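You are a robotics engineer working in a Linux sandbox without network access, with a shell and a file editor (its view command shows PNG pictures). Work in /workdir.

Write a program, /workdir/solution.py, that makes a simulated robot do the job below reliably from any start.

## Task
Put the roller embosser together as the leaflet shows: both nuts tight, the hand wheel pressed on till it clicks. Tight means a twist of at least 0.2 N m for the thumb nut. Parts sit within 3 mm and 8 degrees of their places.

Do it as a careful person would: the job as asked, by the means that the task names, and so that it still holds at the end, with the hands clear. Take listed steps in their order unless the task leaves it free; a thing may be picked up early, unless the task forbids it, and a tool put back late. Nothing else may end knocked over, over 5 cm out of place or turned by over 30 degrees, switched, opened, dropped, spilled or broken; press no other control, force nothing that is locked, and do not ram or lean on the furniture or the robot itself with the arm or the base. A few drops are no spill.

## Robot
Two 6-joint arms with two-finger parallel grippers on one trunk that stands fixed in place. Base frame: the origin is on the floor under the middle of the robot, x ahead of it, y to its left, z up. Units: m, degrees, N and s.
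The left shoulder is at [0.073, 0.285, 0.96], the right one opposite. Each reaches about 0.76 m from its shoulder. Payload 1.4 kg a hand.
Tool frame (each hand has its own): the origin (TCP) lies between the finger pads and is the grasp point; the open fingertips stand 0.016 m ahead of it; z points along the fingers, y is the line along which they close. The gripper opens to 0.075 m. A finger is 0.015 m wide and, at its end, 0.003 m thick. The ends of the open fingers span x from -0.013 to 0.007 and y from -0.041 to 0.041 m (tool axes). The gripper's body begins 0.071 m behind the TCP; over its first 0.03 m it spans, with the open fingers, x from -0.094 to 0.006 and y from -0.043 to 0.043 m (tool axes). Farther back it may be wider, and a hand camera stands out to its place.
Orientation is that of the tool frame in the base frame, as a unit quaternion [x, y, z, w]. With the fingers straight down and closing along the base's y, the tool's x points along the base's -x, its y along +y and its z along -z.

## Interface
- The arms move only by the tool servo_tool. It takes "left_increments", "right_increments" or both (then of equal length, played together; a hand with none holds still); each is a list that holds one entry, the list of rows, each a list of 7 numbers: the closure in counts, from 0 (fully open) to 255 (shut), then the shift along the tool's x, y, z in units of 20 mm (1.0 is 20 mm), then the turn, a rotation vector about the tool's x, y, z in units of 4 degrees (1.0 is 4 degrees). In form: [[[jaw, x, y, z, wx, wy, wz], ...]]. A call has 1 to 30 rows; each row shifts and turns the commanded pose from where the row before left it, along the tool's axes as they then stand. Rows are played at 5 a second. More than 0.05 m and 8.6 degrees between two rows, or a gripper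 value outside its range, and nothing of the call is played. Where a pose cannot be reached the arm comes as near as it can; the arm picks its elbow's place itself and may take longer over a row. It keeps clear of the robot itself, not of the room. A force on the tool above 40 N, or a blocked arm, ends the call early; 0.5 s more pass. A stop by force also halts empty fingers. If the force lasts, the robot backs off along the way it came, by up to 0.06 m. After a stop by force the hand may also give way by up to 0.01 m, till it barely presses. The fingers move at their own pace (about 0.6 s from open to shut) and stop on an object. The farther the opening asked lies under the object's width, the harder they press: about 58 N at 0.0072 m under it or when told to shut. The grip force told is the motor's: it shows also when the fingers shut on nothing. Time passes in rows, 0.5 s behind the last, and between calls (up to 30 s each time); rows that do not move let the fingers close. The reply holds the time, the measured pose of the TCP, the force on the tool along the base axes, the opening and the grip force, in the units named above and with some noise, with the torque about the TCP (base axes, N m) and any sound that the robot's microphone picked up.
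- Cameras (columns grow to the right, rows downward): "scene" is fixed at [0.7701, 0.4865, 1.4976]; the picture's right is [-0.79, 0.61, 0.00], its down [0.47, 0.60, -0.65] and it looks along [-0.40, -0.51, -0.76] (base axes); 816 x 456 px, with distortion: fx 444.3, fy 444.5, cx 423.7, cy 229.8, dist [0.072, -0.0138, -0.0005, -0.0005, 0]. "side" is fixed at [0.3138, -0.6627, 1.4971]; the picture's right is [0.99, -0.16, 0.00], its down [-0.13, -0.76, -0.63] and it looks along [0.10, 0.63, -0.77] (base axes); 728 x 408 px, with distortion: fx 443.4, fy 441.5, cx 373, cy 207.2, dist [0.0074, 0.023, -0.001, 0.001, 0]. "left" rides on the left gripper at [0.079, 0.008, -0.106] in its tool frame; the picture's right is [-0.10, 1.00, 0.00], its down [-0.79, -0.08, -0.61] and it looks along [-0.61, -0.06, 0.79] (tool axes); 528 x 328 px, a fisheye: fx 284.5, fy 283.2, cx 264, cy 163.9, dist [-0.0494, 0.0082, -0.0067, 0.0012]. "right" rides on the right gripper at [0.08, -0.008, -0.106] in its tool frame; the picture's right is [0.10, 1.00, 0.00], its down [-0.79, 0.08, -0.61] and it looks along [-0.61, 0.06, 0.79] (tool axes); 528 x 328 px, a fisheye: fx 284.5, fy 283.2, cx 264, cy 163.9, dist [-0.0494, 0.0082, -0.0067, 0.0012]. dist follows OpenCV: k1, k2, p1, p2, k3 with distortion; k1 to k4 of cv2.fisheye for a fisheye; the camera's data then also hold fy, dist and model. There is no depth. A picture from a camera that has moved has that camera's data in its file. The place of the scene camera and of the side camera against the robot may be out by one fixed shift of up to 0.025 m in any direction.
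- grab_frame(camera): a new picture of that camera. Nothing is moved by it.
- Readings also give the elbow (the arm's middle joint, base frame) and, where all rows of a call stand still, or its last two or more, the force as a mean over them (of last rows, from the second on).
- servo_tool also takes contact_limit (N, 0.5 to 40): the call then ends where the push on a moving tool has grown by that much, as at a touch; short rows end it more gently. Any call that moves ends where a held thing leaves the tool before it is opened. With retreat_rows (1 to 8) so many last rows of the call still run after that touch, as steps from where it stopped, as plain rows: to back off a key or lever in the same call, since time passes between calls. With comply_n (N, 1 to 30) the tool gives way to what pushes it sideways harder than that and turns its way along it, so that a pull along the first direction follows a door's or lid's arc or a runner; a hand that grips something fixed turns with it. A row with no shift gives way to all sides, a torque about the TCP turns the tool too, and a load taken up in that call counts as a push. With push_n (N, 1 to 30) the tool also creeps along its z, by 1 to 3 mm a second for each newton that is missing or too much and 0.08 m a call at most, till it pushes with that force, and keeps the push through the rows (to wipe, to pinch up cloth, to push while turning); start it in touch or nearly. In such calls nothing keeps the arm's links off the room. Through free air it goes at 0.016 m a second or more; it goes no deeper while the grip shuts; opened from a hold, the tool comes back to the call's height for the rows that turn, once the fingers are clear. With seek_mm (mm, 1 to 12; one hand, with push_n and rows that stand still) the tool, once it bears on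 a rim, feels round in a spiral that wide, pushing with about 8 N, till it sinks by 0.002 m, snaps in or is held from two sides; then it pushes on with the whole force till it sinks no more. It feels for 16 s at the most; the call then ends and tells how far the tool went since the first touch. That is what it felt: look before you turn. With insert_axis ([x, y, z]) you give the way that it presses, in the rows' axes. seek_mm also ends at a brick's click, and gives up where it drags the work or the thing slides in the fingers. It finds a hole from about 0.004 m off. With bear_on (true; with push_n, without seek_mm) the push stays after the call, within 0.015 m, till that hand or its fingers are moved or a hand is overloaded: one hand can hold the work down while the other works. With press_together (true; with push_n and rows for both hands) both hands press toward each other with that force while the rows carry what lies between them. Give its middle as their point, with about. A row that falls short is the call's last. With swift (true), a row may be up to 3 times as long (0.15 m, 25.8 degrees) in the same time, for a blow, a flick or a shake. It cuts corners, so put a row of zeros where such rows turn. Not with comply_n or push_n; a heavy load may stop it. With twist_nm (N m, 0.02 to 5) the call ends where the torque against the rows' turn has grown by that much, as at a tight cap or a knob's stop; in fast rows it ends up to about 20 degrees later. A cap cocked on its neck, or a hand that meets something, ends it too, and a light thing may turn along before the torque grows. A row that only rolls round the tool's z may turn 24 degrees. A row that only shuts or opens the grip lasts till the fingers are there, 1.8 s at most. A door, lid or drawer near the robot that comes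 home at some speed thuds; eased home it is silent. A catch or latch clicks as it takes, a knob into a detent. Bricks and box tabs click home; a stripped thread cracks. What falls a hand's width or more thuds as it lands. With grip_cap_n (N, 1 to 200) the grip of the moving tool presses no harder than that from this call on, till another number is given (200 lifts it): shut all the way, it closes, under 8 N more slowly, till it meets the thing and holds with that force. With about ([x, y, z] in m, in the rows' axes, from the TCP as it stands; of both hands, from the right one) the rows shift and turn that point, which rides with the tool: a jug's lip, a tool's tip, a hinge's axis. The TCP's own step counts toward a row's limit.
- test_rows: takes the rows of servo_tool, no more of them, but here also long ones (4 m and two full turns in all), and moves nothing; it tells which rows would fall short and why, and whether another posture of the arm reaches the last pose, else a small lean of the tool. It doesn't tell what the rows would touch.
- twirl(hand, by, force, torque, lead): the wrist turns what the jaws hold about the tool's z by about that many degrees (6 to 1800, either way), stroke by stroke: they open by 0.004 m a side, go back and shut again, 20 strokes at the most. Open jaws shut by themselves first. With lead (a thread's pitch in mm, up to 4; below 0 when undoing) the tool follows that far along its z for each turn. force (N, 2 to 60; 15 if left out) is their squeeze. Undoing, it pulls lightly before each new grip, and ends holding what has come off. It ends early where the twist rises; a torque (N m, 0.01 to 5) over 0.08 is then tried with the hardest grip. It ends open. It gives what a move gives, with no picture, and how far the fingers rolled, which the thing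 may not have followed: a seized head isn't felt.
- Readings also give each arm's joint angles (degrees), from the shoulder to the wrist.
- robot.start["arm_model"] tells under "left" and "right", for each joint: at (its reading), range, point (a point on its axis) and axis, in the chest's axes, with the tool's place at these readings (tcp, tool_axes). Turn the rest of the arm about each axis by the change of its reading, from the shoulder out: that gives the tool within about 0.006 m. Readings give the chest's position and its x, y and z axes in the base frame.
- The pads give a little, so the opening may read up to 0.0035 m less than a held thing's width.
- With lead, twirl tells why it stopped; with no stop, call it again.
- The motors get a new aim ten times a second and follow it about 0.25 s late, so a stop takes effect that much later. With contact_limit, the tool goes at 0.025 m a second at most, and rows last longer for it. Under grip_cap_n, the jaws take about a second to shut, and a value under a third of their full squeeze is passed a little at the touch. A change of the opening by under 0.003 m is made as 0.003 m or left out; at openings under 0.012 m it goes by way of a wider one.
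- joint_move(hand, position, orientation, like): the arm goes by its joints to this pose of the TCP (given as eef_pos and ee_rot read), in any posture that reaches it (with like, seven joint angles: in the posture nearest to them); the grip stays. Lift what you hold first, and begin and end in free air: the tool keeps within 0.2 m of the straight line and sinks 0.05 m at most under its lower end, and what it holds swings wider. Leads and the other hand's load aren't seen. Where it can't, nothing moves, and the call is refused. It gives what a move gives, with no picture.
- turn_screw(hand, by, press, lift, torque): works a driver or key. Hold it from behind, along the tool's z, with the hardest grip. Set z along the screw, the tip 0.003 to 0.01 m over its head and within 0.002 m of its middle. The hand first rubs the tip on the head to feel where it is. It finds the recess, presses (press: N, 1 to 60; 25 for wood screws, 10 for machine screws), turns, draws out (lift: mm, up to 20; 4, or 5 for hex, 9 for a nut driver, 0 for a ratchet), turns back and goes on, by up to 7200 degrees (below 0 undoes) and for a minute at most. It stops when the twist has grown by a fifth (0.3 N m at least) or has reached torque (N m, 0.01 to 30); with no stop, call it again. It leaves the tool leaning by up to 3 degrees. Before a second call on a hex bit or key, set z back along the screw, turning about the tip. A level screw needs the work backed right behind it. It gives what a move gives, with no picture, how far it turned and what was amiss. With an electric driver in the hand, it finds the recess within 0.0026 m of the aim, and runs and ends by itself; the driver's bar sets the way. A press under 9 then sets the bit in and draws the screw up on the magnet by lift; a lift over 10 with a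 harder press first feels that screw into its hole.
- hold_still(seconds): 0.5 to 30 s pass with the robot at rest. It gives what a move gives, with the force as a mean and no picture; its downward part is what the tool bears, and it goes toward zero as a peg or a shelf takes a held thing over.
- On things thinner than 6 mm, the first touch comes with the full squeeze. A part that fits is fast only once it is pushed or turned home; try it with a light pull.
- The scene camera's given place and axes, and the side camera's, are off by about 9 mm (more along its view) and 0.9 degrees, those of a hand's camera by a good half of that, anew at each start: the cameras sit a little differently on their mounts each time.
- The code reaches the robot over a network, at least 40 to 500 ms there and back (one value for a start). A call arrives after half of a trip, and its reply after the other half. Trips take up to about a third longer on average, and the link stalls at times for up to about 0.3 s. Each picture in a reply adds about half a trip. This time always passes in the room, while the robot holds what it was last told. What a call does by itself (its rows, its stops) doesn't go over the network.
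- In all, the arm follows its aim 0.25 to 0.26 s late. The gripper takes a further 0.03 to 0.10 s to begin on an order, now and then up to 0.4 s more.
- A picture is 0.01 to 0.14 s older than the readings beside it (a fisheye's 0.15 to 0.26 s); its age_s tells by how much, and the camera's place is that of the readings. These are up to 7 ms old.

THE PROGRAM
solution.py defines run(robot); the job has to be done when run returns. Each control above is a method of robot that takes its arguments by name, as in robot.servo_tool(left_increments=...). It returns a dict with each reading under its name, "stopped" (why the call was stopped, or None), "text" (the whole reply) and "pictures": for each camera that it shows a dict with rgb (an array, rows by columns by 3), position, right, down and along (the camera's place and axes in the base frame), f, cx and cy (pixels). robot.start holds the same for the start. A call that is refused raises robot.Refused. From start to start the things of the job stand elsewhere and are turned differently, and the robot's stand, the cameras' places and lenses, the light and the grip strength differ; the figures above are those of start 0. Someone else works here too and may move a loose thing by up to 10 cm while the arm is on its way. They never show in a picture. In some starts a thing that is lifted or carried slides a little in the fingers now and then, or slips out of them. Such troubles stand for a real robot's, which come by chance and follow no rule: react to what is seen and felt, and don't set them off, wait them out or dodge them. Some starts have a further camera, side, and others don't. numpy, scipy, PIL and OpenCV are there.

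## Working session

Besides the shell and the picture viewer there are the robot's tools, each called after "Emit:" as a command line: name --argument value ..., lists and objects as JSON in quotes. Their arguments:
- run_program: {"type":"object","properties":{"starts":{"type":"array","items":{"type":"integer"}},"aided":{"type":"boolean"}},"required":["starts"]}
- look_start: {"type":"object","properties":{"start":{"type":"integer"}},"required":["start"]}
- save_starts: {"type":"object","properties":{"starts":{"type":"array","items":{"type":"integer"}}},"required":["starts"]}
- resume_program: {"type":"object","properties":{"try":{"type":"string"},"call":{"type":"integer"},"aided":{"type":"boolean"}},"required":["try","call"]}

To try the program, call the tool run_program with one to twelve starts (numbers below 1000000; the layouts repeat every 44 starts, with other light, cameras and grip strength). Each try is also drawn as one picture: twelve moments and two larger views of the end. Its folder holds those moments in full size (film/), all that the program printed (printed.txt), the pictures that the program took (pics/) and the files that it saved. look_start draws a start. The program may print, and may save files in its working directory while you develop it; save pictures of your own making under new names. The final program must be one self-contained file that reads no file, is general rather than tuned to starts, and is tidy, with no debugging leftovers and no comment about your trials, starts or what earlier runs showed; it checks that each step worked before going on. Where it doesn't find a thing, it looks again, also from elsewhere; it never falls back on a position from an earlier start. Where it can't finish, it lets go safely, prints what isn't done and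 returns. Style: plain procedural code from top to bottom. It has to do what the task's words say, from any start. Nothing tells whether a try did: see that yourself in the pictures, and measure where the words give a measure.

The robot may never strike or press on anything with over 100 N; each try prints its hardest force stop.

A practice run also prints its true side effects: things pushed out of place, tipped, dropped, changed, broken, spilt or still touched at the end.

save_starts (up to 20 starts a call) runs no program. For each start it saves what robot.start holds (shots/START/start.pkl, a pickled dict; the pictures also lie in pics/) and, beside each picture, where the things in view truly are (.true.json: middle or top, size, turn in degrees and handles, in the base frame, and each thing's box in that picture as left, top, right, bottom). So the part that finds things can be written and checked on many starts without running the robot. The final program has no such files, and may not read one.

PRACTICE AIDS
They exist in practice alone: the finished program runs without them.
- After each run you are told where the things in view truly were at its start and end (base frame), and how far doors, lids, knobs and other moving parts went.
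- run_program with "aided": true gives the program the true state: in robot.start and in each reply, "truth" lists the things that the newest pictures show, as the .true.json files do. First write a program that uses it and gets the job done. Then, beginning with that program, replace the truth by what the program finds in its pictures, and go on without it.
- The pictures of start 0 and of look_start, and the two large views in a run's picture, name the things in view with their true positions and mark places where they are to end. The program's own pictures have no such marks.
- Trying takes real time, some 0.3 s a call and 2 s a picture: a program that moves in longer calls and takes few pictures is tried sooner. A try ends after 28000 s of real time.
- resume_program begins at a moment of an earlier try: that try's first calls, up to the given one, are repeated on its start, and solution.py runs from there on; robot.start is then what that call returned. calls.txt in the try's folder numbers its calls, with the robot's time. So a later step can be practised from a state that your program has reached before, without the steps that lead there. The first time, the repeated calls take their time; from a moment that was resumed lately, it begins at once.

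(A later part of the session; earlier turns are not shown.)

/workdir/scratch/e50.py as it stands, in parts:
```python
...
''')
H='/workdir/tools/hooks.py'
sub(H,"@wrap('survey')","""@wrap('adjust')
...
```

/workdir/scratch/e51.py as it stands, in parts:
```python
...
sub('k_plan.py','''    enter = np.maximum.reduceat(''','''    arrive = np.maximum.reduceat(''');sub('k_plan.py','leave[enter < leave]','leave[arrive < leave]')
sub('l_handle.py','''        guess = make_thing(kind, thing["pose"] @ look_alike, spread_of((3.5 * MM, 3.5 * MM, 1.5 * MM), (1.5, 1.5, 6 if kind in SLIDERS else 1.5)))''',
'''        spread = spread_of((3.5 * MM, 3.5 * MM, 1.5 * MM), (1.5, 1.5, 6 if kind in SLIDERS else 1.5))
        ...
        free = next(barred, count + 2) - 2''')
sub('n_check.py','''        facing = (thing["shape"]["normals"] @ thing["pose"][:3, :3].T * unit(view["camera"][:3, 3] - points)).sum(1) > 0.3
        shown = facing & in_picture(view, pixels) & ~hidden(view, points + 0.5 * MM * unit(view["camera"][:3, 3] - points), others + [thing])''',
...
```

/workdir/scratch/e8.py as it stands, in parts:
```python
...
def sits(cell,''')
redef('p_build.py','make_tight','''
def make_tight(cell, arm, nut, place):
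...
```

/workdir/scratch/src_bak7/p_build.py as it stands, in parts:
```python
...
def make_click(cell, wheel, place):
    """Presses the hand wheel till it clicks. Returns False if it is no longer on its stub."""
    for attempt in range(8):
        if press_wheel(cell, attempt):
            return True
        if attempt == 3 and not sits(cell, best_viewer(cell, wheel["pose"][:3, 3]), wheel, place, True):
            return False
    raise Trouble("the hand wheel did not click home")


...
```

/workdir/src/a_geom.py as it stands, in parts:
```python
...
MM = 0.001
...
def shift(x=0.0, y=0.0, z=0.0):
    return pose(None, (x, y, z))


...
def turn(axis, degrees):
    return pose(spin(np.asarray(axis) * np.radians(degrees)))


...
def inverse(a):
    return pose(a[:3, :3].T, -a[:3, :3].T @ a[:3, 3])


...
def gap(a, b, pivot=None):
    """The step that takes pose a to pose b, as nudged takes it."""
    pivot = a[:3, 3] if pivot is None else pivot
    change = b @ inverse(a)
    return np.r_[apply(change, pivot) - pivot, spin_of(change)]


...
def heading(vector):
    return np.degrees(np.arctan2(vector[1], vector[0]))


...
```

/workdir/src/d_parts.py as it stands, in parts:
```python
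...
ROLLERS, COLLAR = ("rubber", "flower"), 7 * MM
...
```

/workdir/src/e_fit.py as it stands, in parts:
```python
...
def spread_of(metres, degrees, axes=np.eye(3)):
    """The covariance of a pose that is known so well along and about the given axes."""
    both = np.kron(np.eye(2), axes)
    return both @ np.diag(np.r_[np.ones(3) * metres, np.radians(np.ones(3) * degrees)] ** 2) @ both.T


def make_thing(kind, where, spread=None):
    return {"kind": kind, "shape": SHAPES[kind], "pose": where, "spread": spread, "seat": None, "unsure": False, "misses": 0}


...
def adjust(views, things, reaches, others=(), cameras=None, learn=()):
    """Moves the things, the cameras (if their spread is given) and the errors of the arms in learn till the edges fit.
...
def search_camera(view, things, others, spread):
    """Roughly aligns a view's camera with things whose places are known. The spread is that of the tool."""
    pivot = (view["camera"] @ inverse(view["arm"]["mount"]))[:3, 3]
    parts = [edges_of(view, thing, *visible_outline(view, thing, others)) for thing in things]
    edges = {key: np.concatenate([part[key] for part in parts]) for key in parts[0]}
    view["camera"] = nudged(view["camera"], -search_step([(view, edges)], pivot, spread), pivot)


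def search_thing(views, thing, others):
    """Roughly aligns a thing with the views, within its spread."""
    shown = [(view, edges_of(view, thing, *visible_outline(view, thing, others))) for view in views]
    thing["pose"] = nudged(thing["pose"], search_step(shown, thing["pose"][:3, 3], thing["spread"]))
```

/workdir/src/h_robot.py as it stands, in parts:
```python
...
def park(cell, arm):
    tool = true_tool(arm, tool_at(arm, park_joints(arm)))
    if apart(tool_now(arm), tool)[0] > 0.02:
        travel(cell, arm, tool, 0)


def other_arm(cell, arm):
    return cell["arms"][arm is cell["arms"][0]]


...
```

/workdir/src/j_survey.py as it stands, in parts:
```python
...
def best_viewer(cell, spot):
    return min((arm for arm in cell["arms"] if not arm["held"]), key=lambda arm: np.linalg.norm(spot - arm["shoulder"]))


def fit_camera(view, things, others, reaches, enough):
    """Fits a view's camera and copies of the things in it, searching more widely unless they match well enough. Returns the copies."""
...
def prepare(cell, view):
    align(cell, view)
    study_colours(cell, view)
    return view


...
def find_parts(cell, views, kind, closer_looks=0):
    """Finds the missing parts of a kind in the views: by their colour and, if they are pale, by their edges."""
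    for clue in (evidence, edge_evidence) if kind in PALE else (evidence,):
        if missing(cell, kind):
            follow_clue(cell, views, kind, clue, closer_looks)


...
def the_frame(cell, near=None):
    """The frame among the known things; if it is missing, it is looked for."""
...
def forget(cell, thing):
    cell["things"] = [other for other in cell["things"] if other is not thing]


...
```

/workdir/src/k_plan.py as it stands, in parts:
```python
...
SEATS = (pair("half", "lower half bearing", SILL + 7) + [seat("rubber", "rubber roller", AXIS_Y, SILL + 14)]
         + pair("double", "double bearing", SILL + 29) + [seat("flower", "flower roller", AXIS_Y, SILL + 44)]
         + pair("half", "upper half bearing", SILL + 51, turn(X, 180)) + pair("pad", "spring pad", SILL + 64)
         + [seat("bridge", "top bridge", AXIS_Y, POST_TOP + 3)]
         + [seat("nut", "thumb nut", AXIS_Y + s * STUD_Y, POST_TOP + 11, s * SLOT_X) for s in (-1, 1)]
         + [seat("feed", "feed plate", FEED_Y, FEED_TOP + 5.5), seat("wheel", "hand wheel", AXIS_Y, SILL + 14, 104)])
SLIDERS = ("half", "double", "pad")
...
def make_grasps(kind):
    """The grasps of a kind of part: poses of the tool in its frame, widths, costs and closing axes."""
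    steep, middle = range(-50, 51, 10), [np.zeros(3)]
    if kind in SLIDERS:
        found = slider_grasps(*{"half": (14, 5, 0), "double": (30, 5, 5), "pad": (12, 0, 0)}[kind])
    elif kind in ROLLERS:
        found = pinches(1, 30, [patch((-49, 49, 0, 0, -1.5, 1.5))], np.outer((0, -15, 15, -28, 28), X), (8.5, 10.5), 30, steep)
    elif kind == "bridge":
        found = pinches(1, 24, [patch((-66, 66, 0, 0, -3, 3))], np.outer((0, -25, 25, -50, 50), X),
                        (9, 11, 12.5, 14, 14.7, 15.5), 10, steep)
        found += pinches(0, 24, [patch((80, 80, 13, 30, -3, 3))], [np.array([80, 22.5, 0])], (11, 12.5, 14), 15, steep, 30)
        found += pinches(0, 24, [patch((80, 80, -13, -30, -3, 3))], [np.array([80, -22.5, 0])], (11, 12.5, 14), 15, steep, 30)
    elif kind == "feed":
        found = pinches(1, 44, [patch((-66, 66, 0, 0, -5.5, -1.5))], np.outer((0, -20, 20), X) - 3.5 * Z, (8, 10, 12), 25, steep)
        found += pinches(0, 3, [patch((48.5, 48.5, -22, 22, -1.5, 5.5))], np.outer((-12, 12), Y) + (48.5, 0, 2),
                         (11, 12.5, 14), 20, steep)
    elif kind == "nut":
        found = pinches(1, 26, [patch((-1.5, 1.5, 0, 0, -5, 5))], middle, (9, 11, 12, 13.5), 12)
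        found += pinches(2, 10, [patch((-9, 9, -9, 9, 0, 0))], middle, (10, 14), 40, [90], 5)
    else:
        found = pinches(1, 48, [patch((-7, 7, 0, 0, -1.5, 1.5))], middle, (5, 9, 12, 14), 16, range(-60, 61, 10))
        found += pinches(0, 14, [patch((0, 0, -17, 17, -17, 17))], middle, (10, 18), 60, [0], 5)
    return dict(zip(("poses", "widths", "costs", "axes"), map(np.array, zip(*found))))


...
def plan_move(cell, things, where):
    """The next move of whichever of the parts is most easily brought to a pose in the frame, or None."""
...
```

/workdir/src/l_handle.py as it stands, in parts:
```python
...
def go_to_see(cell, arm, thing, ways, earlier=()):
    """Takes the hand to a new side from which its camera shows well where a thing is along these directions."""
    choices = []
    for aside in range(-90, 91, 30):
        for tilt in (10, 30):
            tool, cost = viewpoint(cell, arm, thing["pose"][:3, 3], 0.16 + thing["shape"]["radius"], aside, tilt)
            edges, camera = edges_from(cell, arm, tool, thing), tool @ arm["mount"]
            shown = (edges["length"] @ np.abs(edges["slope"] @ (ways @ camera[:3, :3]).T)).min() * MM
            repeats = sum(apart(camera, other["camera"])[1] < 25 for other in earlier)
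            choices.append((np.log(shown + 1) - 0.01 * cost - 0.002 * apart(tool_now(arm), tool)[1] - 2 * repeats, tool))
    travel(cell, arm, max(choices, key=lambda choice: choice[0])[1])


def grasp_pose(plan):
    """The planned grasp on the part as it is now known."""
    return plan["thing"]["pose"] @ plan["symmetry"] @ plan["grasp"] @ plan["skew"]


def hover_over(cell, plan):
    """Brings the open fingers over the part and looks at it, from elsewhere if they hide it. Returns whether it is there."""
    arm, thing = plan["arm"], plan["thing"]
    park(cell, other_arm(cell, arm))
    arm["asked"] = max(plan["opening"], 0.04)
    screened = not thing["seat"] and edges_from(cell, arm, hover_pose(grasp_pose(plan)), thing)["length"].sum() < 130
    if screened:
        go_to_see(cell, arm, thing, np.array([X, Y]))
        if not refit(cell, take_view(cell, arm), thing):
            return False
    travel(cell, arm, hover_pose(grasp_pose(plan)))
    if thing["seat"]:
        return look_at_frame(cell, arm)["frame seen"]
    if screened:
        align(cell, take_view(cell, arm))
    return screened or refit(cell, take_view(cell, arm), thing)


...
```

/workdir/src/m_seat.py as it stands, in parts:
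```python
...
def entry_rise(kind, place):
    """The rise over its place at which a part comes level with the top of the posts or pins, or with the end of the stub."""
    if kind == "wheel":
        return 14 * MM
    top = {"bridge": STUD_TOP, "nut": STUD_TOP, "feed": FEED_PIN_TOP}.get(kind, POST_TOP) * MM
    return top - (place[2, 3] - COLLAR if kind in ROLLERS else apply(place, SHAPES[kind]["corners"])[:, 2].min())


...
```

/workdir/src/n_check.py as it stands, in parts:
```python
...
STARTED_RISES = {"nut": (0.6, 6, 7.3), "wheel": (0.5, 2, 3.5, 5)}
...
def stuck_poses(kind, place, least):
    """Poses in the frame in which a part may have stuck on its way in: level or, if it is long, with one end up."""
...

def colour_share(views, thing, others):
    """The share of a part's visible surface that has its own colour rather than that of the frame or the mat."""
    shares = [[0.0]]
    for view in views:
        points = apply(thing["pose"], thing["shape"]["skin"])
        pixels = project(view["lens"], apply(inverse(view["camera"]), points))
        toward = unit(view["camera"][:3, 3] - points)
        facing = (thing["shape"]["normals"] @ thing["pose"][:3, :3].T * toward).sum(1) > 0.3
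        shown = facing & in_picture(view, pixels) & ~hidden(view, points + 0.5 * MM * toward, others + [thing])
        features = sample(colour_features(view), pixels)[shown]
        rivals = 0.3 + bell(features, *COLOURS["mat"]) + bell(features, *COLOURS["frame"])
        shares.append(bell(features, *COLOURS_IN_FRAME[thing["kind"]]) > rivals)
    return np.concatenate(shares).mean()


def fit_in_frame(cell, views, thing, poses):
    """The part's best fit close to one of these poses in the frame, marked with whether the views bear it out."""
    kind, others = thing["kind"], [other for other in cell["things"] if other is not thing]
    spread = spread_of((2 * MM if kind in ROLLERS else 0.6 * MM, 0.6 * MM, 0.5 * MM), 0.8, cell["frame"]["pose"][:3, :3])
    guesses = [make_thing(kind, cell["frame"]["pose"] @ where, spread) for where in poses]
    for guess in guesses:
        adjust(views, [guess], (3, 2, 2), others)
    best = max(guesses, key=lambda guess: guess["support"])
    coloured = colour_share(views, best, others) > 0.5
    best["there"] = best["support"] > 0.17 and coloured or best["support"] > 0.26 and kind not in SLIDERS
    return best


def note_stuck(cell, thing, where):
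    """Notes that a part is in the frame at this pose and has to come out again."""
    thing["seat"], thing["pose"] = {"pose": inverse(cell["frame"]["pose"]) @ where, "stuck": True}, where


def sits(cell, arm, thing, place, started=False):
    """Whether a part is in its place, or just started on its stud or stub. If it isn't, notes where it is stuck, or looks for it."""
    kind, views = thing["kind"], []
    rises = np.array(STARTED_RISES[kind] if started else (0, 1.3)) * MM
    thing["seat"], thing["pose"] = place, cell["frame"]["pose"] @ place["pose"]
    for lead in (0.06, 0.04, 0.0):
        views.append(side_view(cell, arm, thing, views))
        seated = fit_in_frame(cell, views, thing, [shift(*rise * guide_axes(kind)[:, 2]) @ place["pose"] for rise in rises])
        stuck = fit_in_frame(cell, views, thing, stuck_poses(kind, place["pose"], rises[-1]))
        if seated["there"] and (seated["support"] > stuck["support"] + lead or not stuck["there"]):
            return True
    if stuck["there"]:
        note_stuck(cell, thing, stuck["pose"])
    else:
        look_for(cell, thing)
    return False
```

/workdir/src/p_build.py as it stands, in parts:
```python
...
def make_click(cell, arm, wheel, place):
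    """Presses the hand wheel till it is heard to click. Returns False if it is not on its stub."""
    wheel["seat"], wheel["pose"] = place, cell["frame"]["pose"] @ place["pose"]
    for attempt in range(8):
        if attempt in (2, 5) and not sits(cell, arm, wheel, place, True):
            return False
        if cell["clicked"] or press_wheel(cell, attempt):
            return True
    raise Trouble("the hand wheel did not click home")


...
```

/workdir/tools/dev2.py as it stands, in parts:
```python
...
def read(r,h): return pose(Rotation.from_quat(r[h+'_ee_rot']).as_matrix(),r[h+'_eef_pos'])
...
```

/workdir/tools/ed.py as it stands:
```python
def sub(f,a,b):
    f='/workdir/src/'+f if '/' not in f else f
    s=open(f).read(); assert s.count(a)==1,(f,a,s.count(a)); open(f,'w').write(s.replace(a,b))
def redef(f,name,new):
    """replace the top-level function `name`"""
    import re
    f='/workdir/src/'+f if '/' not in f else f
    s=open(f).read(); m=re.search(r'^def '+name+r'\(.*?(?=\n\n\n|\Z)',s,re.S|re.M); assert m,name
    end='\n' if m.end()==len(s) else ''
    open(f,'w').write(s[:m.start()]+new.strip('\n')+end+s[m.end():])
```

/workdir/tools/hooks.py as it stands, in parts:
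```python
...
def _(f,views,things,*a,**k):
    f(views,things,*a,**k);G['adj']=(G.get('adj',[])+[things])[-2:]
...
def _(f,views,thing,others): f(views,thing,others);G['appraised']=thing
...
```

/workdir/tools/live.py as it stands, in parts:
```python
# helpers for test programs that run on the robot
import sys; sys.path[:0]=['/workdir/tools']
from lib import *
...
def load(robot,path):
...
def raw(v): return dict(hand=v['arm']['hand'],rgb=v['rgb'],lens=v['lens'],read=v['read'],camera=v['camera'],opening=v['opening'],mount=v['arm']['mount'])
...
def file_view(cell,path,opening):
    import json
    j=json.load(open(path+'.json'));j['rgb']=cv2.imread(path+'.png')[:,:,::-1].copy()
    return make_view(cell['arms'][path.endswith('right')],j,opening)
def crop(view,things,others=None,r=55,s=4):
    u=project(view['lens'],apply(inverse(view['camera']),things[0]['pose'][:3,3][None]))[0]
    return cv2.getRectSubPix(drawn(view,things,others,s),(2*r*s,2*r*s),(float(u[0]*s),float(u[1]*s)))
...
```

```bash
cd /workdir; export OMP_NUM_THREADS=1 OPENBLAS_NUM_THREADS=1; cat > scratch/e49.py <<'E'
import sys; sys.path[:0]=['/workdir/tools']
from ed import *
redef('n_check.py','fit_in_frame','''def fit_in_frame(cell, views, thing, poses, roughly=False):
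    """The part's best fit close to one of these poses in the frame, or roughly at one, marked with whether the views bear it out."""
    kind, others = thing["kind"], [other for other in cell["things"] if other is not thing]
    millimetres, degrees = ((1.5, 4, 4), (8, 3, 3)) if roughly else ((2 if kind in ROLLERS else 0.6, 0.6, 0.5), 0.8)
    spread = spread_of(np.array(millimetres) * MM, degrees, cell["frame"]["pose"][:3, :3])
    guesses = [make_thing(kind, cell["frame"]["pose"] @ where, spread) for where in poses]
    for guess in guesses:
        if roughly:
            search_thing(views, guess, others)
        adjust(views, [guess], (3, 2, 2), others)
    best = max(guesses, key=lambda guess: guess["support"])
    coloured = colour_share(views, best, others) > 0.5
    best["there"] = best["support"] > 0.17 and coloured or best["support"] > 0.26 and kind not in SLIDERS
    return best
''')
sub('n_check.py','''def colour_share(''','''def perched_poses(kind, place):
    """Poses in the frame in which a bearing or a pad may lie tilted on top of its posts."""
    found = [place @ turn(X, angle) for angle in range(-90, 91, 15)]
    return [shift(z=entry_rise(kind, where) - 5 * MM) @ where for where in found]


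def colour_share(''')
E
python scratch/e49.py
cat > scratch/k2.py <<'E'
import sys,glob,os,types; sys.path[:0]=['/workdir/tools']
import live
from live import *
live.log=lambda *a:None
d='runs/048_start1027/pics/'
cell=load(None,'scratch/cell1027.pkl')
fr=cell['frame'];forget(cell,fr)
vs=[file_view(cell,d+n+'_left',.0145) for n in('301','303','305','308','310','312')]
cell['things']=[t for t in cell['things'] if t['kind'] in('flower','bridge','feed','wheel')]
for v in vs: prepare(cell,v)
find_parts(cell,vs,'frame');cell['frame']=the_frame(cell);F=cell['frame']['pose'];print(F[:3,3],heading(F[:3,0]))
for k in range(4):
    t=make_thing(SEATS[k]['kind'],F@SEATS[k]['pose']);t['seat']=SEATS[k];cell['things'].append(t)
place=SEATS[4];thing=make_thing('double',F@place['pose']);thing['seat']=place;cell['things'].append(thing)
views=[]
for n in('293','296','298'):
    v=file_view(cell,d+n+'_right',.025);frame=make_thing("frame",cell["frame"]["pose"],spread_of((2.5*MM,2.5*MM,.01*MM),(.01,.01,1)))
    frame=fit_camera(v,[frame],[t for t in cell['things'] if t is not cell['frame']],(4,3,3,2,2),.38)[0]
    v['camera']=cell['frame']['pose']@inverse(frame['pose'])@v['camera'];print(frame['support']);views.append(v)
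others=[t for t in cell['things'] if t is not thing]
t0=time.process_time()
for name,g in(('seated',fit_in_frame(cell,views,thing,[place['pose']])),('stuck',fit_in_frame(cell,views,thing,stuck_poses('double',place['pose'],.0013))),('perched',fit_in_frame(cell,views,thing,perched_poses('double',place['pose']),True))):
    print(name,g['there'],g['support'],g['seen'],colour_share(views,g,others),gap(place['pose'],inverse(F)@g['pose'])*U,g['pose'][:3,3])
print(time.process_time()-t0)
cv2.imwrite('scratch/m1.png',np.hstack([crop(v,[g],others+[g]) for v in views])[:,:,::-1])
note_stuck(cell,thing,g['pose'])
plan=plan_move(cell,[thing],F@place['pose'])
print({k:v for k,v in plan.items() if k in('cost','final','width','opening')},plan['arm']['hand'],grasp_pose(plan))
pickle.dump([raw(v) for v in views],open('scratch/v1027.pkl','wb'))
E
python scratch/k2.py
```

```text
[0.41 0.1  0.75] 115.24647967494755
0.5091775246732917
0.5235309517573361
0.6127121805849395
Traceback (most recent call last):
  File "/workdir/scratch/k2.py", line 22, in <module>
    for name,g in(('seated',fit_in_frame(cell,views,thing,[place['pose']])),('stuck',fit_in_frame(cell,views,thing,stuck_poses('double',place['pose'],.0013))),('perched',fit_in_frame(cell,views,thing,perched_poses('double',place['pose']),True))):
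                                                                                                                                                                          ~~~~~~~~~~~~^^^^^^^^^^^^^^^^^^^^^^^^^^^^^^^^^^^^^^^^^^^^^^^^^^^^^^^^^^^^^
  File "HOOKS", line 6, in <lambda>
    np.set_printoptions(suppress=True,precision=2,linewidth=200)
                                           ^^^^^^^^^^^^^^^
TypeError: _() takes 5 positional arguments but 6 were given
```

View /workdir/scratch/m1.png

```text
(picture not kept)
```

```bash
cd /workdir; export OMP_NUM_THREADS=1 OPENBLAS_NUM_THREADS=1; grep -n "fit_in_frame" -A5 tools/hooks.py; python - <<'E'
import re
s=open('/workdir/tools/hooks.py').read()
i=s.index("fit_in_frame");j=s.index('def _(',i);k=s.index('\n',j);k2=s.index('\n',k+1)
seg=s[j:k2];print(seg)
seg2=seg.replace('poses)','poses,*a)')
open('/workdir/tools/hooks.py','w').write(s[:j]+seg2+s[k2:])
E
python scratch/k2.py
```

```text
107:@wrap('fit_in_frame')
108-def _(f,cell,views,thing,poses):
109-    g=f(cell,views,thing,poses);log('  fit',g['there'],'%.2f c%.2f'%(g['support'],colour_share(views,g,[o for o in cell['things'] if o is not thing])),gap(thing['seat']['pose'],inverse(cell['frame']['pose'])@g['pose'])*U);return g
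110-@wrap('sits')
111-def _(f,*a):
112-    r=f(*a)
def _(f,cell,views,thing,poses):
    g=f(cell,views,thing,poses);log('  fit',g['there'],'%.2f c%.2f'%(g['support'],colour_share(views,g,[o for o in cell['things'] if o is not thing])),gap(thing['seat']['pose'],inverse(cell['frame']['pose'])@g['pose'])*U);return g
[0.41 0.1  0.75] 115.24647967494755
0.5091775246732917
0.5235309517573361
0.6127121805849395
seated False 0.14843696939084505 918.3328221690675 0.24179943767572634 [-0.03 -0.36 -0.48 -0.21  0.25 -0.39] [0.36 0.17 0.8 ]
stuck False 0.11562911823185444 1056.1430415747354 0.333641404805915 [ 0.18 -0.42 11.83  0.07 -0.04 -0.4 ] [0.36 0.17 0.81]
perched True 0.5052867705641474 1472.4858908037866 0.9927007299270073 [  0.39   0.07  50.22 -44.98  -2.75   1.91] [0.36 0.17 0.85]
1.908902029
Traceback (most recent call last):
  File "/workdir/scratch/k2.py", line 27, in <module>
    plan=plan_move(cell,[thing],F@place['pose'])
  File "HOOKS", line 6, in <lambda>
    np.set_printoptions(suppress=True,precision=2,linewidth=200)
                                           ^^^^^^^^^^^^^^^
  File "HOOKS", line 69, in _
    exec(compile(open('/workdir/tools/hooks.py').read(),'HOOKS','exec'))
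                                     ^^^^^^^^^
  File "HOOKS", line 8, in now
    NAME={'embosser frame':'frame','half bearing':'half','double bearing':'double','spring pad':'pad','rubber roller':'rubber','flower roller':'flower','top bridge':'bridge','feed plate':'feed','thumb nut':'nut','hand wheel':'wheel'}
                                   ^^^^^^^^^^^^^
KeyError: 'reply'
```

```bash
cd /workdir; export OMP_NUM_THREADS=1 OPENBLAS_NUM_THREADS=1; sed -i "s/^note_stuck(cell/cell['reply']={'time_s':0};note_stuck(cell/" scratch/k2.py; python scratch/k2.py
```

```text
[0.41 0.1  0.75] 115.24647967494755
0.5091775246732917
0.5235309517573361
0.6127121805849395
seated False 0.14843696939084505 918.3328221690675 0.24179943767572634 [-0.03 -0.36 -0.48 -0.21  0.25 -0.39] [0.36 0.17 0.8 ]
stuck False 0.11562911823185444 1056.1430415747354 0.333641404805915 [ 0.18 -0.42 11.83  0.07 -0.04 -0.4 ] [0.36 0.17 0.81]
perched True 0.5052867705641474 1472.4858908037866 0.9927007299270073 [  0.39   0.07  50.22 -44.98  -2.75   1.91] [0.36 0.17 0.85]
1.8581562699999998
{'cost': np.float32(14.241844), 'final': True, 'width': np.float64(0.019), 'opening': np.float64(0.033)} left [[-0.81 -0.47  0.36  0.36]
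 [-0.41  0.88  0.22  0.17]
 [-0.42  0.03 -0.91  0.86]
 [ 0.    0.    0.    1.  ]]
```

View /workdir/scratch/m1.png

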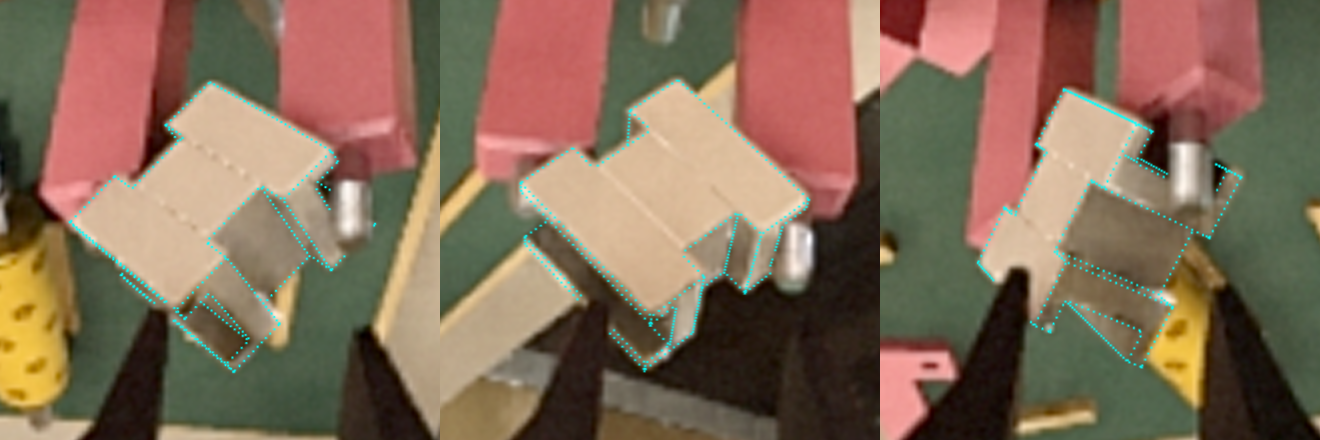

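```bash
cd /workdir; export OMP_NUM_THREADS=1 OPENBLAS_NUM_THREADS=1; cat > scratch/e50.py <<'E'
import sys; sys.path[:0]=['/workdir/tools']
from ed import *
sub('n_check.py','''    if stuck["there"]:
        note_stuck''','''    if kind in SLIDERS:
        perched = fit_in_frame(cell, views, thing, perched_poses(kind, place["pose"]), True)
        if perched["there"] and perched["support"] > max(stuck["support"] * stuck["there"], 0.3):
            stuck = perched
    if stuck["there"]:
        note_stuck''')
sub('l_handle.py','''    choices = []
    for aside in range(-90, 91, 30):''','''    park(cell, other_arm(cell, arm))
    choices = []
    for aside in range(-90, 91, 30):''')
sub('p_build.py','''not sits(cell, arm, wheel, place, True):''','''not sits(cell, best_viewer(cell, wheel["pose"][:3, 3]), wheel, place, True):''')
E
python scratch/e50.py; grep -n "press_wheel" -A5 tools/hooks.py; grep -h -i "press\|click\|snap" runs/0[34]*/log.txt | cut -c1-170 | tail -70; sed -n 1,30p src/h_robot.py; grep -n "def set_opening" -A22 src/h_robot.py
```

```text
127:@wrap('press_wheel')
128-def _(f,cell,n):
129-    save(cell,'wheel%d'%G['calls']);G['loud']=1;r=f(cell,n);G['loud']=0;log('PRESSED',r,now(cell));return r
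130-@wrap('fit_part')
131-def _(f,cell,place):
132-    k=[i for i,s in enumerate(SEATS) if s is place or s['name']==place['name'] and np.allclose(s['pose'],place['pose'])][0]
[500] NOTE heard: snap
[502] PRESSED True t=807
[548] NOTE heard: snap
[550] PRESSED True t=1032
[491] PRESSED False t=772
[499] NOTE heard: snap
[501] PRESSED True t=786
[561] NOTE heard: snap
[563] PRESSED True t=1015
[496] NOTE heard: snap
[498] PRESSED True t=844
[536] NOTE heard: snap
[538] PRESSED True t=997
[542] NOTE heard: snap
[544] PRESSED True t=845
[543] NOTE heard: snap
[545] PRESSED True t=909
[558] NOTE heard: snap
[560] PRESSED True t=1072
[498] NOTE heard: snap
[500] PRESSED True t=790
[553] NOTE heard: snap
[555] PRESSED True t=910
[565] NOTE heard: snap
[567] PRESSED True t=931
[163] NOTE heard: snap
[165] PRESSED True t=250
[243] NOTE heard: snap
[245] PRESSED True t=395
[212] NOTE heard: snap
[214] PRESSED True t=342
[478] NOTE heard: snap
[480] PRESSED True t=848
[633] NOTE heard: snap
[635] PRESSED True t=997
[546] NOTE heard: snap
[548] PRESSED True t=861
[477] PRESSED False t=819
[486] NOTE heard: snap
[488] PRESSED True t=836
[520] NOTE heard: snap
[522] PRESSED True t=925
[505] NOTE heard: snap
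[507] PRESSED True t=805
[628] NOTE heard: snap
[630] PRESSED True t=934
[585] NOTE heard: snap
[587] PRESSED True t=966
[514] NOTE heard: snap
[516] PRESSED True t=895
[651] NOTE heard: snap
[653] PRESSED True t=1122
[482] NOTE heard: snap
[484] PRESSED True t=907
[533] NOTE heard: snap
[535] PRESSED True t=869
[554] NOTE heard: snap
[556] PRESSED True t=997
[569] NOTE heard: snap
[571] PRESSED True t=1021
[585] NOTE heard: snap
[587] PRESSED True t=985
[615] NOTE heard: snap
[617] PRESSED True t=979
[499] NOTE heard: snap
[501] PRESSED True t=829
[499] NOTE heard: snap
[501] PRESSED True t=799
[575] NOTE heard: snap
[577] PRESSED True t=877


# ---------------------------------------------------------------- moving the arms

class Trouble(Exception):
    """A step can't be done; the message says why."""


class Slip(Exception):
    """The held part has left the fingers."""


def take_in(cell, reply):
    """Notes the readings of a reply. Returns whether the call ran to its end."""
    cell["reply"] = reply
    cell["clicked"] |= any(sound in reply["text"] for sound in ("snap", "click"))
    for arm in cell["arms"]:
        hand = arm["hand"]
        arm["read"] = pose(Rotation.from_quat(reply[hand + "_ee_rot"]).as_matrix(), reply[hand + "_eef_pos"])
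        arm["opening"] = reply[hand + "_grip_width"]
        if arm["held"]:
            arm["held"]["pose"] = tool_now(arm) @ arm["in hand"]
    return not reply.get("stopped")


def tool_now(arm):
    """Where the tool truly is: by the arm's error, and by what the newest picture showed beyond that."""
    return nudged(true_tool(arm, arm["read"]), arm["beyond"])


72:def set_opening(cell, arm, opening):
73-    """Opens or shuts the fingers, and waits till they are there or press on something."""
74-    arm["asked"] = opening
75-    for _ in range(3):
76-        play(cell, [(arm, [arm["aim"]])])
77-        if abs(arm["opening"] - opening) < 3.5 * MM or arm["opening"] > opening and cell["reply"][arm["hand"] + "_finger_force"] > 20:
78-            return
79-
80-
81-def take_view(cell, arm):
82-    reply = cell["robot"].grab_frame(camera=arm["hand"])
83-    return make_view(arm, reply["pictures"][arm["hand"]], arm["opening"])
84-
85-
86-def make_cell(robot):
87-    """The robot with its arms, the parts of the kit as far as they are known, and the fixed surroundings."""
88-    arms = [{"hand": hand, "held": None, "beyond": np.zeros(6), "shunned": []} for hand in ("left", "right")]
89-    cell = {"robot": robot, "arms": arms, "mat": None, "things": [], "mirages": [], "grasps": {}, "clicked": False}
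90-    take_in(cell, robot.start)
91-    for arm in arms:
92-        swing_axis = robot.start["arm_model"][arm["hand"]]["point"][0]
93-        arm["shoulder"] = np.array([swing_axis[0], swing_axis[1], 0]) + robot.start["chest position"][2] * Z
94-        arm["error"], arm["error weights"] = usual_error(arm), first_error_weights(arm)
```

```bash
cd /workdir; export OMP_NUM_THREADS=1 OPENBLAS_NUM_THREADS=1; sed -n 31,71p src/h_robot.py; cat > scratch/k3.py <<'E'
import sys,glob,os,types; sys.path[:0]=['/workdir/tools']
import live
from live import *
live.log=lambda *a:None
d='runs/048_start1035/pics/'
cell=load(None,'scratch/cell1035.pkl');cell['reply']={'time_s':0}
F=shift(.401,.085,cell['frame']['pose'][2,3])@turn(Z,123);cell['frame']['pose']=F;cell['things']=[cell['frame']]
for s in SEATS:
    t=make_thing(s['kind'],F@s['pose']);t['seat']=s;cell['things'].append(t)
wheel=t;ims=[]
for n,o in(('700',.066),('710',.066),('735',.0145),('737',.0145),('761',.0145),('764',.0145)):
    v=file_view(cell,d+n+'_left',o)
    known=[dict(t,spread=spread_of(.3*MM,.2)) for t in cell['things'] if t['kind'] in('frame','bridge','nut','feed')]
    search_camera(v,known,known,spread_of(6*MM,1.5))
    c=fit_camera(v,known,[],(4,3,3,2,2),.38)
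    g=make_thing('wheel',F@shift(.002)@SEATS[-1]['pose'],spread_of((4*MM,.3*MM,.3*MM),.5,F[:3,:3]));others=[t for t in cell['things'] if t is not wheel]
    search_thing([v],g,others);adjust([v],[g],(3,2,2),others)
    print(n,[round(t['support'],2) for t in c],round(g['support'],2),round(g['seen']),(inverse(F)@g['pose'])[:3,3]*1000)
    ims.append(crop(v,[g]+others,others+[g],r=60,s=4))
    if n=='735':
        print({k:v for k,v in fit_in_frame(cell,[v],wheel,[shift(x*MM)@SEATS[-1]['pose'] for x in STARTED_RISES['wheel']]).items() if k in('there','support')})
cv2.imwrite('scratch/m1.png',np.vstack([np.hstack(ims[:3]),np.hstack(ims[3:])])[:,:,::-1])
E
python scratch/k3.py; grep -h "heard" runs/0[34]*/log.txt | sed 's/^\[[0-9]*\]//' | cut -c1-60 | sort | uniq -c | sort -rn | head -20
```

```text
def reading_for(arm, tool):
    return tool_at(arm, within_limits(arm, nudged(tool, -arm["beyond"])[None], np.radians(4))[0])


def rows_through(arm, readings):
    steps = [inverse(a) @ b for a, b in zip([arm["aim"]] + readings, readings)]
    jaw = float(np.clip(255 * (1 - arm["asked"] / 0.075), 0, 255))
    return [[jaw] + (step[:3, 3] / 0.02).tolist() + (np.degrees(spin_of(step)) / 4).tolist() for step in steps]


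def grips(arm, width):
    """Whether the shut fingers have something of this width between them."""
    return max(width - 4.2 * MM, 0.7 * MM) < arm["opening"] < width + 2 * MM


def play(cell, paths, **options):
    """Commands arms through lists of poses, given as they are to read. Returns whether it ran to the end."""
    limits = (0.7, 25) if options.get("swift") else (0.24, 8.4)
    paths = [(arm, [step for a, b in zip([arm["aim"]] + readings, readings) for step in line(a, b, *limits)]) for arm, readings in paths]
    count = max(len(readings) for _, readings in paths)
    paths = [(arm, list(readings) + [readings[-1]] * (count - len(readings))) for arm, readings in paths]
    for first in range(0, count, 30):
        rows = {arm["hand"] + "_increments": [rows_through(arm, readings[first:first + 30])] for arm, readings in paths}
        finished = take_in(cell, cell["robot"].servo_tool(**rows, **options))
        for arm, readings in paths:
            arm["aim"] = readings[first:first + 30][-1] if finished else arm["read"]
            if arm["held"] and ("left the tool" in str(cell["reply"]["stopped"]) or not grips(arm, arm["width"])):
                arm["held"] = None
                raise Slip()
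        if not finished:
            return False
    return True


def line(start, end, speed=0.1, degrees=6):
    """Poses a row apart on the straight way, at about that speed (m/s) and with at most so many degrees a row."""
    distance, angle = apart(start, end)
    count = int(max(distance / (0.2 * speed), angle / degrees)) + 1
    return [nudged(start, gap(start, end) * (k + 1) / count) for k in range(count)]


700 [np.float64(0.72), np.float64(0.77), np.float64(0.7), np.float64(0.7), np.float64(0.74)] 0.5 148 [105.37  17.25  38.02]
710 [np.float64(0.66), np.float64(0.81), np.float64(0.7), np.float64(0.67), np.float64(0.7)] 0.63 87 [102.91  17.58  38.  ]
735 [np.float64(0.43), np.float64(0.53), 0.0, np.float64(0.67), np.float64(0.66)] 0.47 204 [103.09  17.81  37.93]
{'support': np.float64(0.3941397786651347), 'there': np.True_}
737 [np.float64(0.45), np.float64(0.62), 0.0, np.float64(0.64), np.float64(0.67)] 0.52 189 [103.07  17.77  37.88]
761 [np.float64(0.5), np.float64(0.7), np.float64(0.78), np.float64(0.57), np.float64(0.62)] 0.56 220 [103.21  17.89  38.  ]
764 [np.float64(0.32), np.float64(0.18), 0.0, np.float64(0.0), np.float64(0.25)] 0.48 414 [103.72  17.7   37.62]
     59  NOTE heard: snap
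     15  NOTE heard: thud
      1  NOTE heard: thud, thud, thud
```

View /workdir/scratch/m1.png

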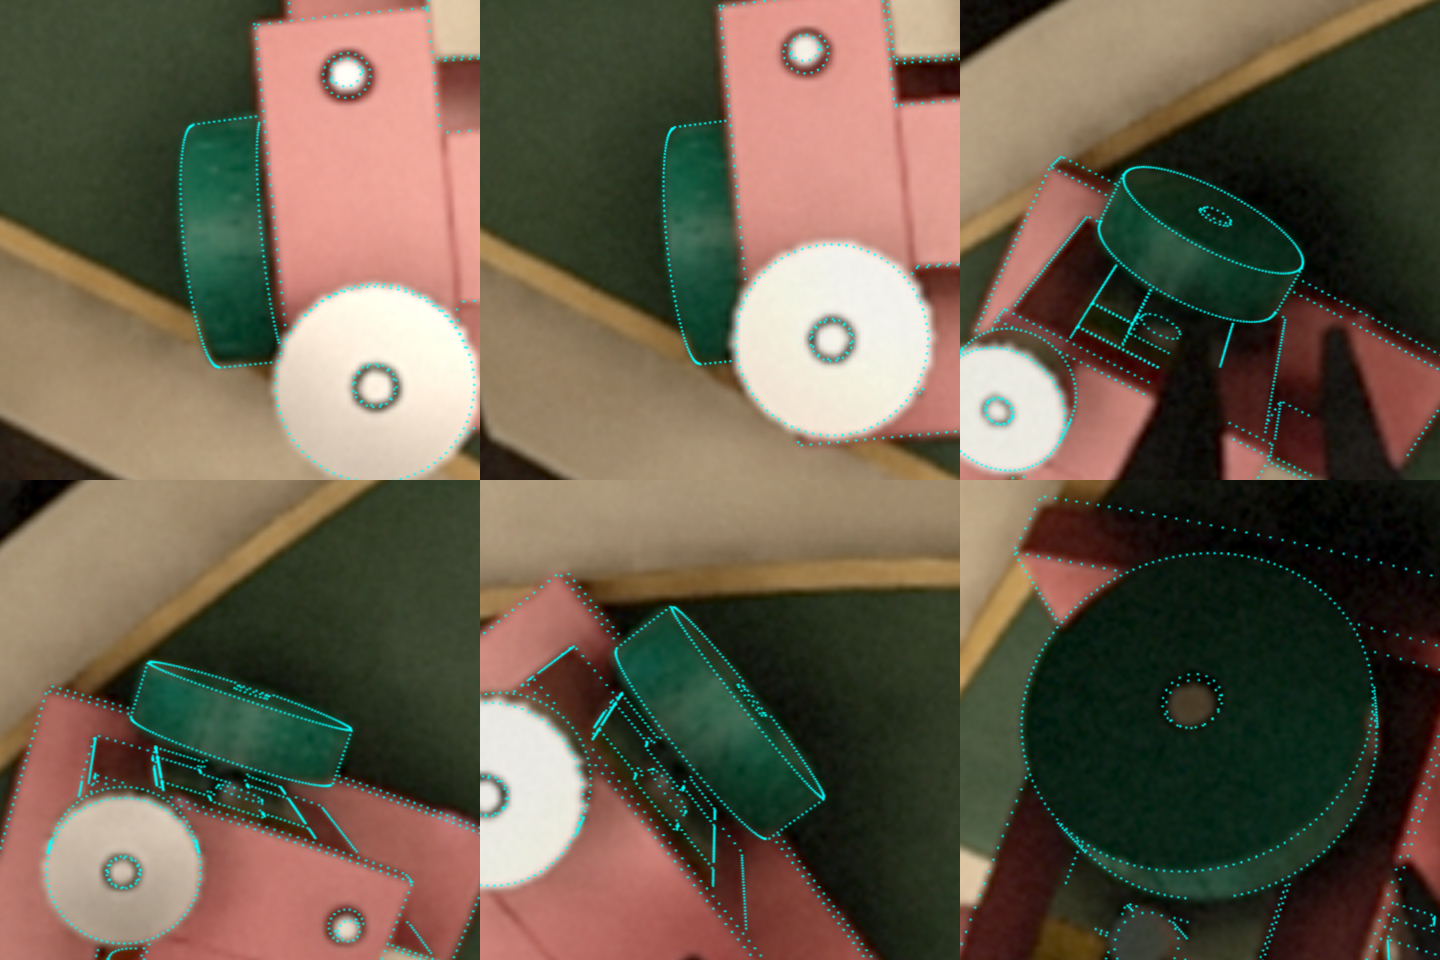

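```bash
cd /workdir; export OMP_NUM_THREADS=1 OPENBLAS_NUM_THREADS=1; for f in $(grep -l "PRESSED False" runs/*/log.txt); do echo == $f; grep -n -i "press\|snap\|wheel" $f | tail -9| cut -c1-200; done 2>&1 | tail -70; f=$(grep -l "PRESSED False" runs/*/log.txt | tail -1); tail -42 $f | cut -c1-210; ls $(dirname $f)
```

```text
== runs/029_start5/log.txt
391:[564] PLAN wheel t=902 cpu 0.0 right cost 25 moves 1 rise 0.0 open 62 w 48 skew 0
393:[566] PLAN wheel t=910 cpu 0.9 right cost 70 moves 2 rise 0.0 open 28 w 14 skew 0
397:[581] PLAN wheel t=930 cpu 0.0 right cost 14 moves 1 rise 0.0 open 62 w 48 skew 0
412:[601] SAVED wheel601
425:[613] PRESSED False t=980
426:[613] SAVED wheel613
439:[625] PRESSED False t=994
440:[625] SAVED wheel625
453:[637] PRESSED False t=1008
== runs/029_start7/log.txt
381:[484] ==== SEAT 14 hand wheel t=832
382:[484] PLAN wheel t=832 cpu 0.0 right cost 21 moves 1 rise 0.0 open 62 w 48 skew 0
395:[506] SAVED wheel506
408:[518] PRESSED False t=893
409:[518] SAVED wheel518
422:[530] PRESSED False t=908
423:[530] SAVED wheel530
436:[542] PRESSED False t=924
== runs/029_start8/log.txt
336:[439] ==== SEAT 14 hand wheel t=652
337:[439] PLAN wheel t=652 cpu 0.0 right cost 15 moves 1 rise 0.0 open 62 w 48 skew 0
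352:[465] SAVED wheel465
366:[478] PRESSED False t=711
367:[478] SAVED wheel478
380:[490] PRESSED False t=724
381:[490] SAVED wheel490
394:[502] PRESSED False t=737
== runs/035_start1/log.txt
523:[607] ==== SEAT 14 hand wheel t=1006
524:[607] PLAN wheel t=1006 cpu 0.0 right cost 17 moves 1 rise 0.0 open 62 w 48 skew 0
555:[646] SAVED wheel646
568:[658] PRESSED False t=1091
569:[658] SAVED wheel658
577:[666] NOTE heard: snap
581:[668] PRESSED True t=1108
== runs/039_start597/log.txt
519:[602] ==== SEAT 14 hand wheel t=889
520:[602] PLAN wheel t=889 cpu 0.0 right cost 15 moves 1 rise 0.0 open 62 w 48 skew 0
546:[630] SAVED wheel630
559:[642] PRESSED False t=955
560:[642] SAVED wheel642
567:[649] NOTE heard: snap
571:[651] PRESSED True t=969
== runs/041_start706/log.txt
400:[453] ==== SEAT 14 hand wheel t=711
401:[453] PLAN wheel t=711 cpu 0.1 right cost 13 moves 1 rise 0.0 open 62 w 48 skew 0
417:[478] SAVED wheel478
431:[491] PRESSED False t=772
432:[491] SAVED wheel491
440:[499] NOTE heard: snap
444:[501] PRESSED True t=786
== runs/044_start932/log.txt
406:[444] ==== SEAT 14 hand wheel t=758
407:[444] PLAN wheel t=758 cpu 0.1 right cost 13 moves 1 rise 0.0 open 62 w 48 skew 0
421:[466] SAVED wheel466
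433:[477] PRESSED False t=819
434:[477] SAVED wheel477
443:[486] NOTE heard: snap
447:[488] PRESSED True t=836
[446] hover True 0.49 [ 0.43  1.02  0.19 -0.    0.    0.1 ] match 0.98 beyond [0.03 0.25 0.48 0.14 0.02 0.04]
[452] take True w 46.7 [ 0.06  0.   -0.51  0.   -0.06  0.  ]
[455] look F0.44 [-0.45 -0.02  0.06] P0.45,0.46/444 slip [ 1.22  0.01  0.68 -0.    0.6  -0.26] at [54.11 -0.2  -0.22  0.02  0.42 -0.09] true []
[458] look F0.69 [ 1.1  -0.94  0.06] P0.00,0.00/0 slip [ 1.22  0.01  0.68 -0.    0.6  -0.26] at [21.96  1.22 -1.36 -0.07  0.1  -0.06] true []
[460]    r1  -3.5 [18.57 -0.76 -0.5  -0.07  0.08 -0.06] [1.3, 2.2, 0.9]
[461]    r1  -3.5 [14.13  0.83  0.49  0.02  0.11  0.1 ] [0.4, 0.9, -1.4]
[462]    r1  -3.5 [10.84 -0.19 -0.15  0.01  0.1   0.1 ] [1.2, 1.8, -1.2]
[462]   enter 14.0 -> 10.8
[463]    r1 -12.8 [-0.36  0.33  0.08 -0.01 -0.21  0.36] [-2.5, -3.3, -0.2]
[463]   slide_down 2.0 -> -0.4
[464] look F0.74 [ 0.07 -0.52 -0.07] P0.00,0.00/0 slip [ 1.22  0.01  0.68 -0.    0.6  -0.26] at [ 0.29 -0.35  0.32 -0.22 -0.23  0.41] true [(array([ 0.4, -1.4,  0. ]), 89)]
[464]   home True [-0.35  0.32  0.29]
[466] put_in True
[466] SAVED wheel466
[467]        lag [-0.07 -0.39 -1.39 -0.16  0.07  0.12] F [0.1, -0.2, 1.7] T [0.03, 0.0, 0.06] w 0.0529 
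[468]        lag [-1.94 -0.23 -0.18 -0.37 -0.07  0.12] F [0.2, 1.0, 1.8] T [-0.02, 0.0, 0.0] w 0.0662 
[469] look F0.64 [-1.26 -1.72  0.03]
[470]        lag [-1.2  -0.37 -0.42 -0.4   0.08  0.45] F [-1.3, 3.8, 0.0] T [-0.01, -0.02, 0.0] w 0.0662 
[471]        lag [-0.41 -0.99  0.56 -0.43  0.27  0.66] F [0.2, -1.1, 1.4] T [-0.01, 0.02, 0.06] w 0.0662 
[472]        lag [-1.1  -0.71  0.9  -0.24 -0.07  0.53] F [1.7, -3.0, -0.9] T [0.04, 0.03, -0.01] w 0.0662 
[473]        lag [-1.04 -1.58  1.58 -0.47 -0.42 -0.03] F [0.7, -0.6, 0.6] T [0.03, 0.01, 0.04] w 0.0662 
[474]        lag [-1.34 -3.38  1.68 -0.79 -0.38  0.25] F [-1.21, -0.72, 1.59] T [0.16, -0.05, 0.23] w 0.0343 
[475]        lag [-2.74 -3.98  1.58 -1.06 -0.23  0.21] F [-2.7, 3.6, 1.3] T [-0.06, 0.03, 0.02] w 0.034 
[476]        lag [-2.14 -2.68  1.58 -1.01 -0.1   0.34] F [-0.4, -0.18, 0.24] T [-0.06, 0.01, 0.02] w 0.0662 
[477]        lag [-1.22  1.32 -5.05  0.24  0.33  0.3 ] F [0.0, 2.7, -2.0] T [-0.06, 0.03, 0.02] w 0.0662 
[477] PRESSED False t=819
[477] SAVED wheel477
[478]        lag [ 0.61  0.27  1.25 -0.49  0.14 -0.1 ] F [-0.4, 0.1, 0.5] T [0.01, 0.04, 0.01] w 0.0662 
[479] look F0.63 [-0.11  0.18 -0.13]
[480]        lag [-0.06 -0.34  0.94 -0.45  0.13  0.  ] F [-0.2, 0.0, 0.5] T [0.0, 0.05, 0.0] w 0.0662 
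[481]        lag [-0.93  0.12  1.14 -0.43  0.22  0.25] F [0.1, 0.7, 0.1] T [0.03, 0.01, 0.02] w 0.0662 
[482]        lag [-0.78 -0.19  1.45 -0.47 -0.09  0.31] F [0.0, -0.4, 1.4] T [0.02, 0.02, 0.03] w 0.0662 
[483]        lag [-1.32 -0.21  1.23 -0.37 -0.27  0.3 ] F [0.7, 0.8, 0.1] T [0.0, 0.01, -0.02] w 0.0662 
[484]        lag [-0.81 -0.79  2.97 -0.37 -0.08  0.04] F [-1.3, 0.0, 0.8] T [0.03, -0.03, 0.0] w 0.0662 
[485]        lag [-0.98 -0.18  1.35  0.1   0.32  0.08] F [-0.7, 0.3, 1.6] T [0.01, 0.04, 0.01] w 0.0662 
[486] NOTE heard: snap
[486]        lag [-0.08 -2.18  2.15 -0.2  -0.14 -0.14] F [0.18, -0.11, 0.95] T [0.16, 0.16, 0.15] w 0.0362 
[487]        lag [-0.28 -0.28 -0.15 -0.2  -0.14 -0.14] F [0.4, -2.73, -0.95] T [-0.01, 0.0, -0.01] w 0.0662 
[488]        lag [-0.61  1.66 -3.09  0.37 -0.16  0.16] F [-0.6, -0.4, -2.2] T [-0.02, -0.05, -0.03] w 0.0662 
[488] PRESSED True t=836
[488] SAVED s14
[489] END t=841 cpu 45
026_look.jpg
026_look.view
036_frame.jpg
038_hover_half.jpg
038_hover_half.view
046_half.jpg
046_half.view
058_check_half.jpg
058_check_half.view
060_hover_half.jpg
060_hover_half.view
066_half.jpg
066_half.view
079_check_half.jpg
079_check_half.view
082_hover_rubber.jpg
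082_hover_rubber.view
088_rubber.jpg
088_rubber.view
092_rubber.jpg
092_rubber.view
103_rubber.jpg
103_rubber.view
114_check_rubber.jpg
114_check_rubber.view
117_hover_double.jpg
117_hover_double.view
124_double.jpg
124_double.view
138_check_double.jpg
138_check_double.view
141_hover_double.jpg
141_hover_double.view
148_double.jpg
148_double.view
163_check_double.jpg
163_check_double.view
165_hover_flower.jpg
165_hover_flower.view
172_flower.jpg
172_flower.view
176_flower.jpg
176_flower.view
187_check_flower.jpg
187_check_flower.view
190_hover_half.jpg
190_hover_half.view
197_half.jpg
197_half.view
209_check_half.jpg
209_check_half.view
211_hover_half.jpg
211_hover_half.view
220_half.jpg
220_half.view
231_check_half.jpg
231_check_half.view
233_hover_pad.jpg
233_hover_pad.view
242_pad.jpg
242_pad.view
252_check_pad.jpg
252_check_pad.view
254_hover_pad.jpg
254_hover_pad.view
263_pad.jpg
263_pad.view
272_check_pad.jpg
272_check_pad.view
275_hover_bridge.jpg
275_hover_bridge.view
284_bridge.jpg
284_bridge.view
294_check_bridge.jpg
294_check_bridge.view
297_hover_nut.jpg
297_hover_nut.view
306_nut.jpg
306_nut.view
317_check_nut.jpg
317_check_nut.view
319_look.jpg
319_look.view
355_check_nut.jpg
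355_check_nut.view
357_hover_nut.jpg
357_hover_nut.view
363_nut.jpg
363_nut.view
372_check_nut.jpg
372_check_nut.view
375_look.jpg
375_look.view
421_check_nut.jpg
421_check_nut.view
424_hover_feed.jpg
424_hover_feed.view
431_feed.jpg
431_feed.view
434_feed.jpg
434_feed.view
444_check_feed.jpg
444_check_feed.view
446_hover_wheel.jpg
446_hover_wheel.view
455_wheel.jpg
455_wheel.view
458_wheel.jpg
458_wheel.view
464_wheel.jpg
464_wheel.view
469_look.jpg
469_look.view
479_look.jpg
479_look.view
calls.txt
film
film.png
log.txt
moves.txt
nut317.pkl
nut372.pkl
pics
placed.pkl
printed.txt
s0.pkl
s1.pkl
s10.pkl
s11.pkl
s12.pkl
s13.pkl
s14.pkl
s2.pkl
s3.pkl
s4.pkl
s5.pkl
s6.pkl
s7.pkl
s8.pkl
s9.pkl
solution.py
surveyed.pkl
wheel466.pkl
wheel477.pkl
```

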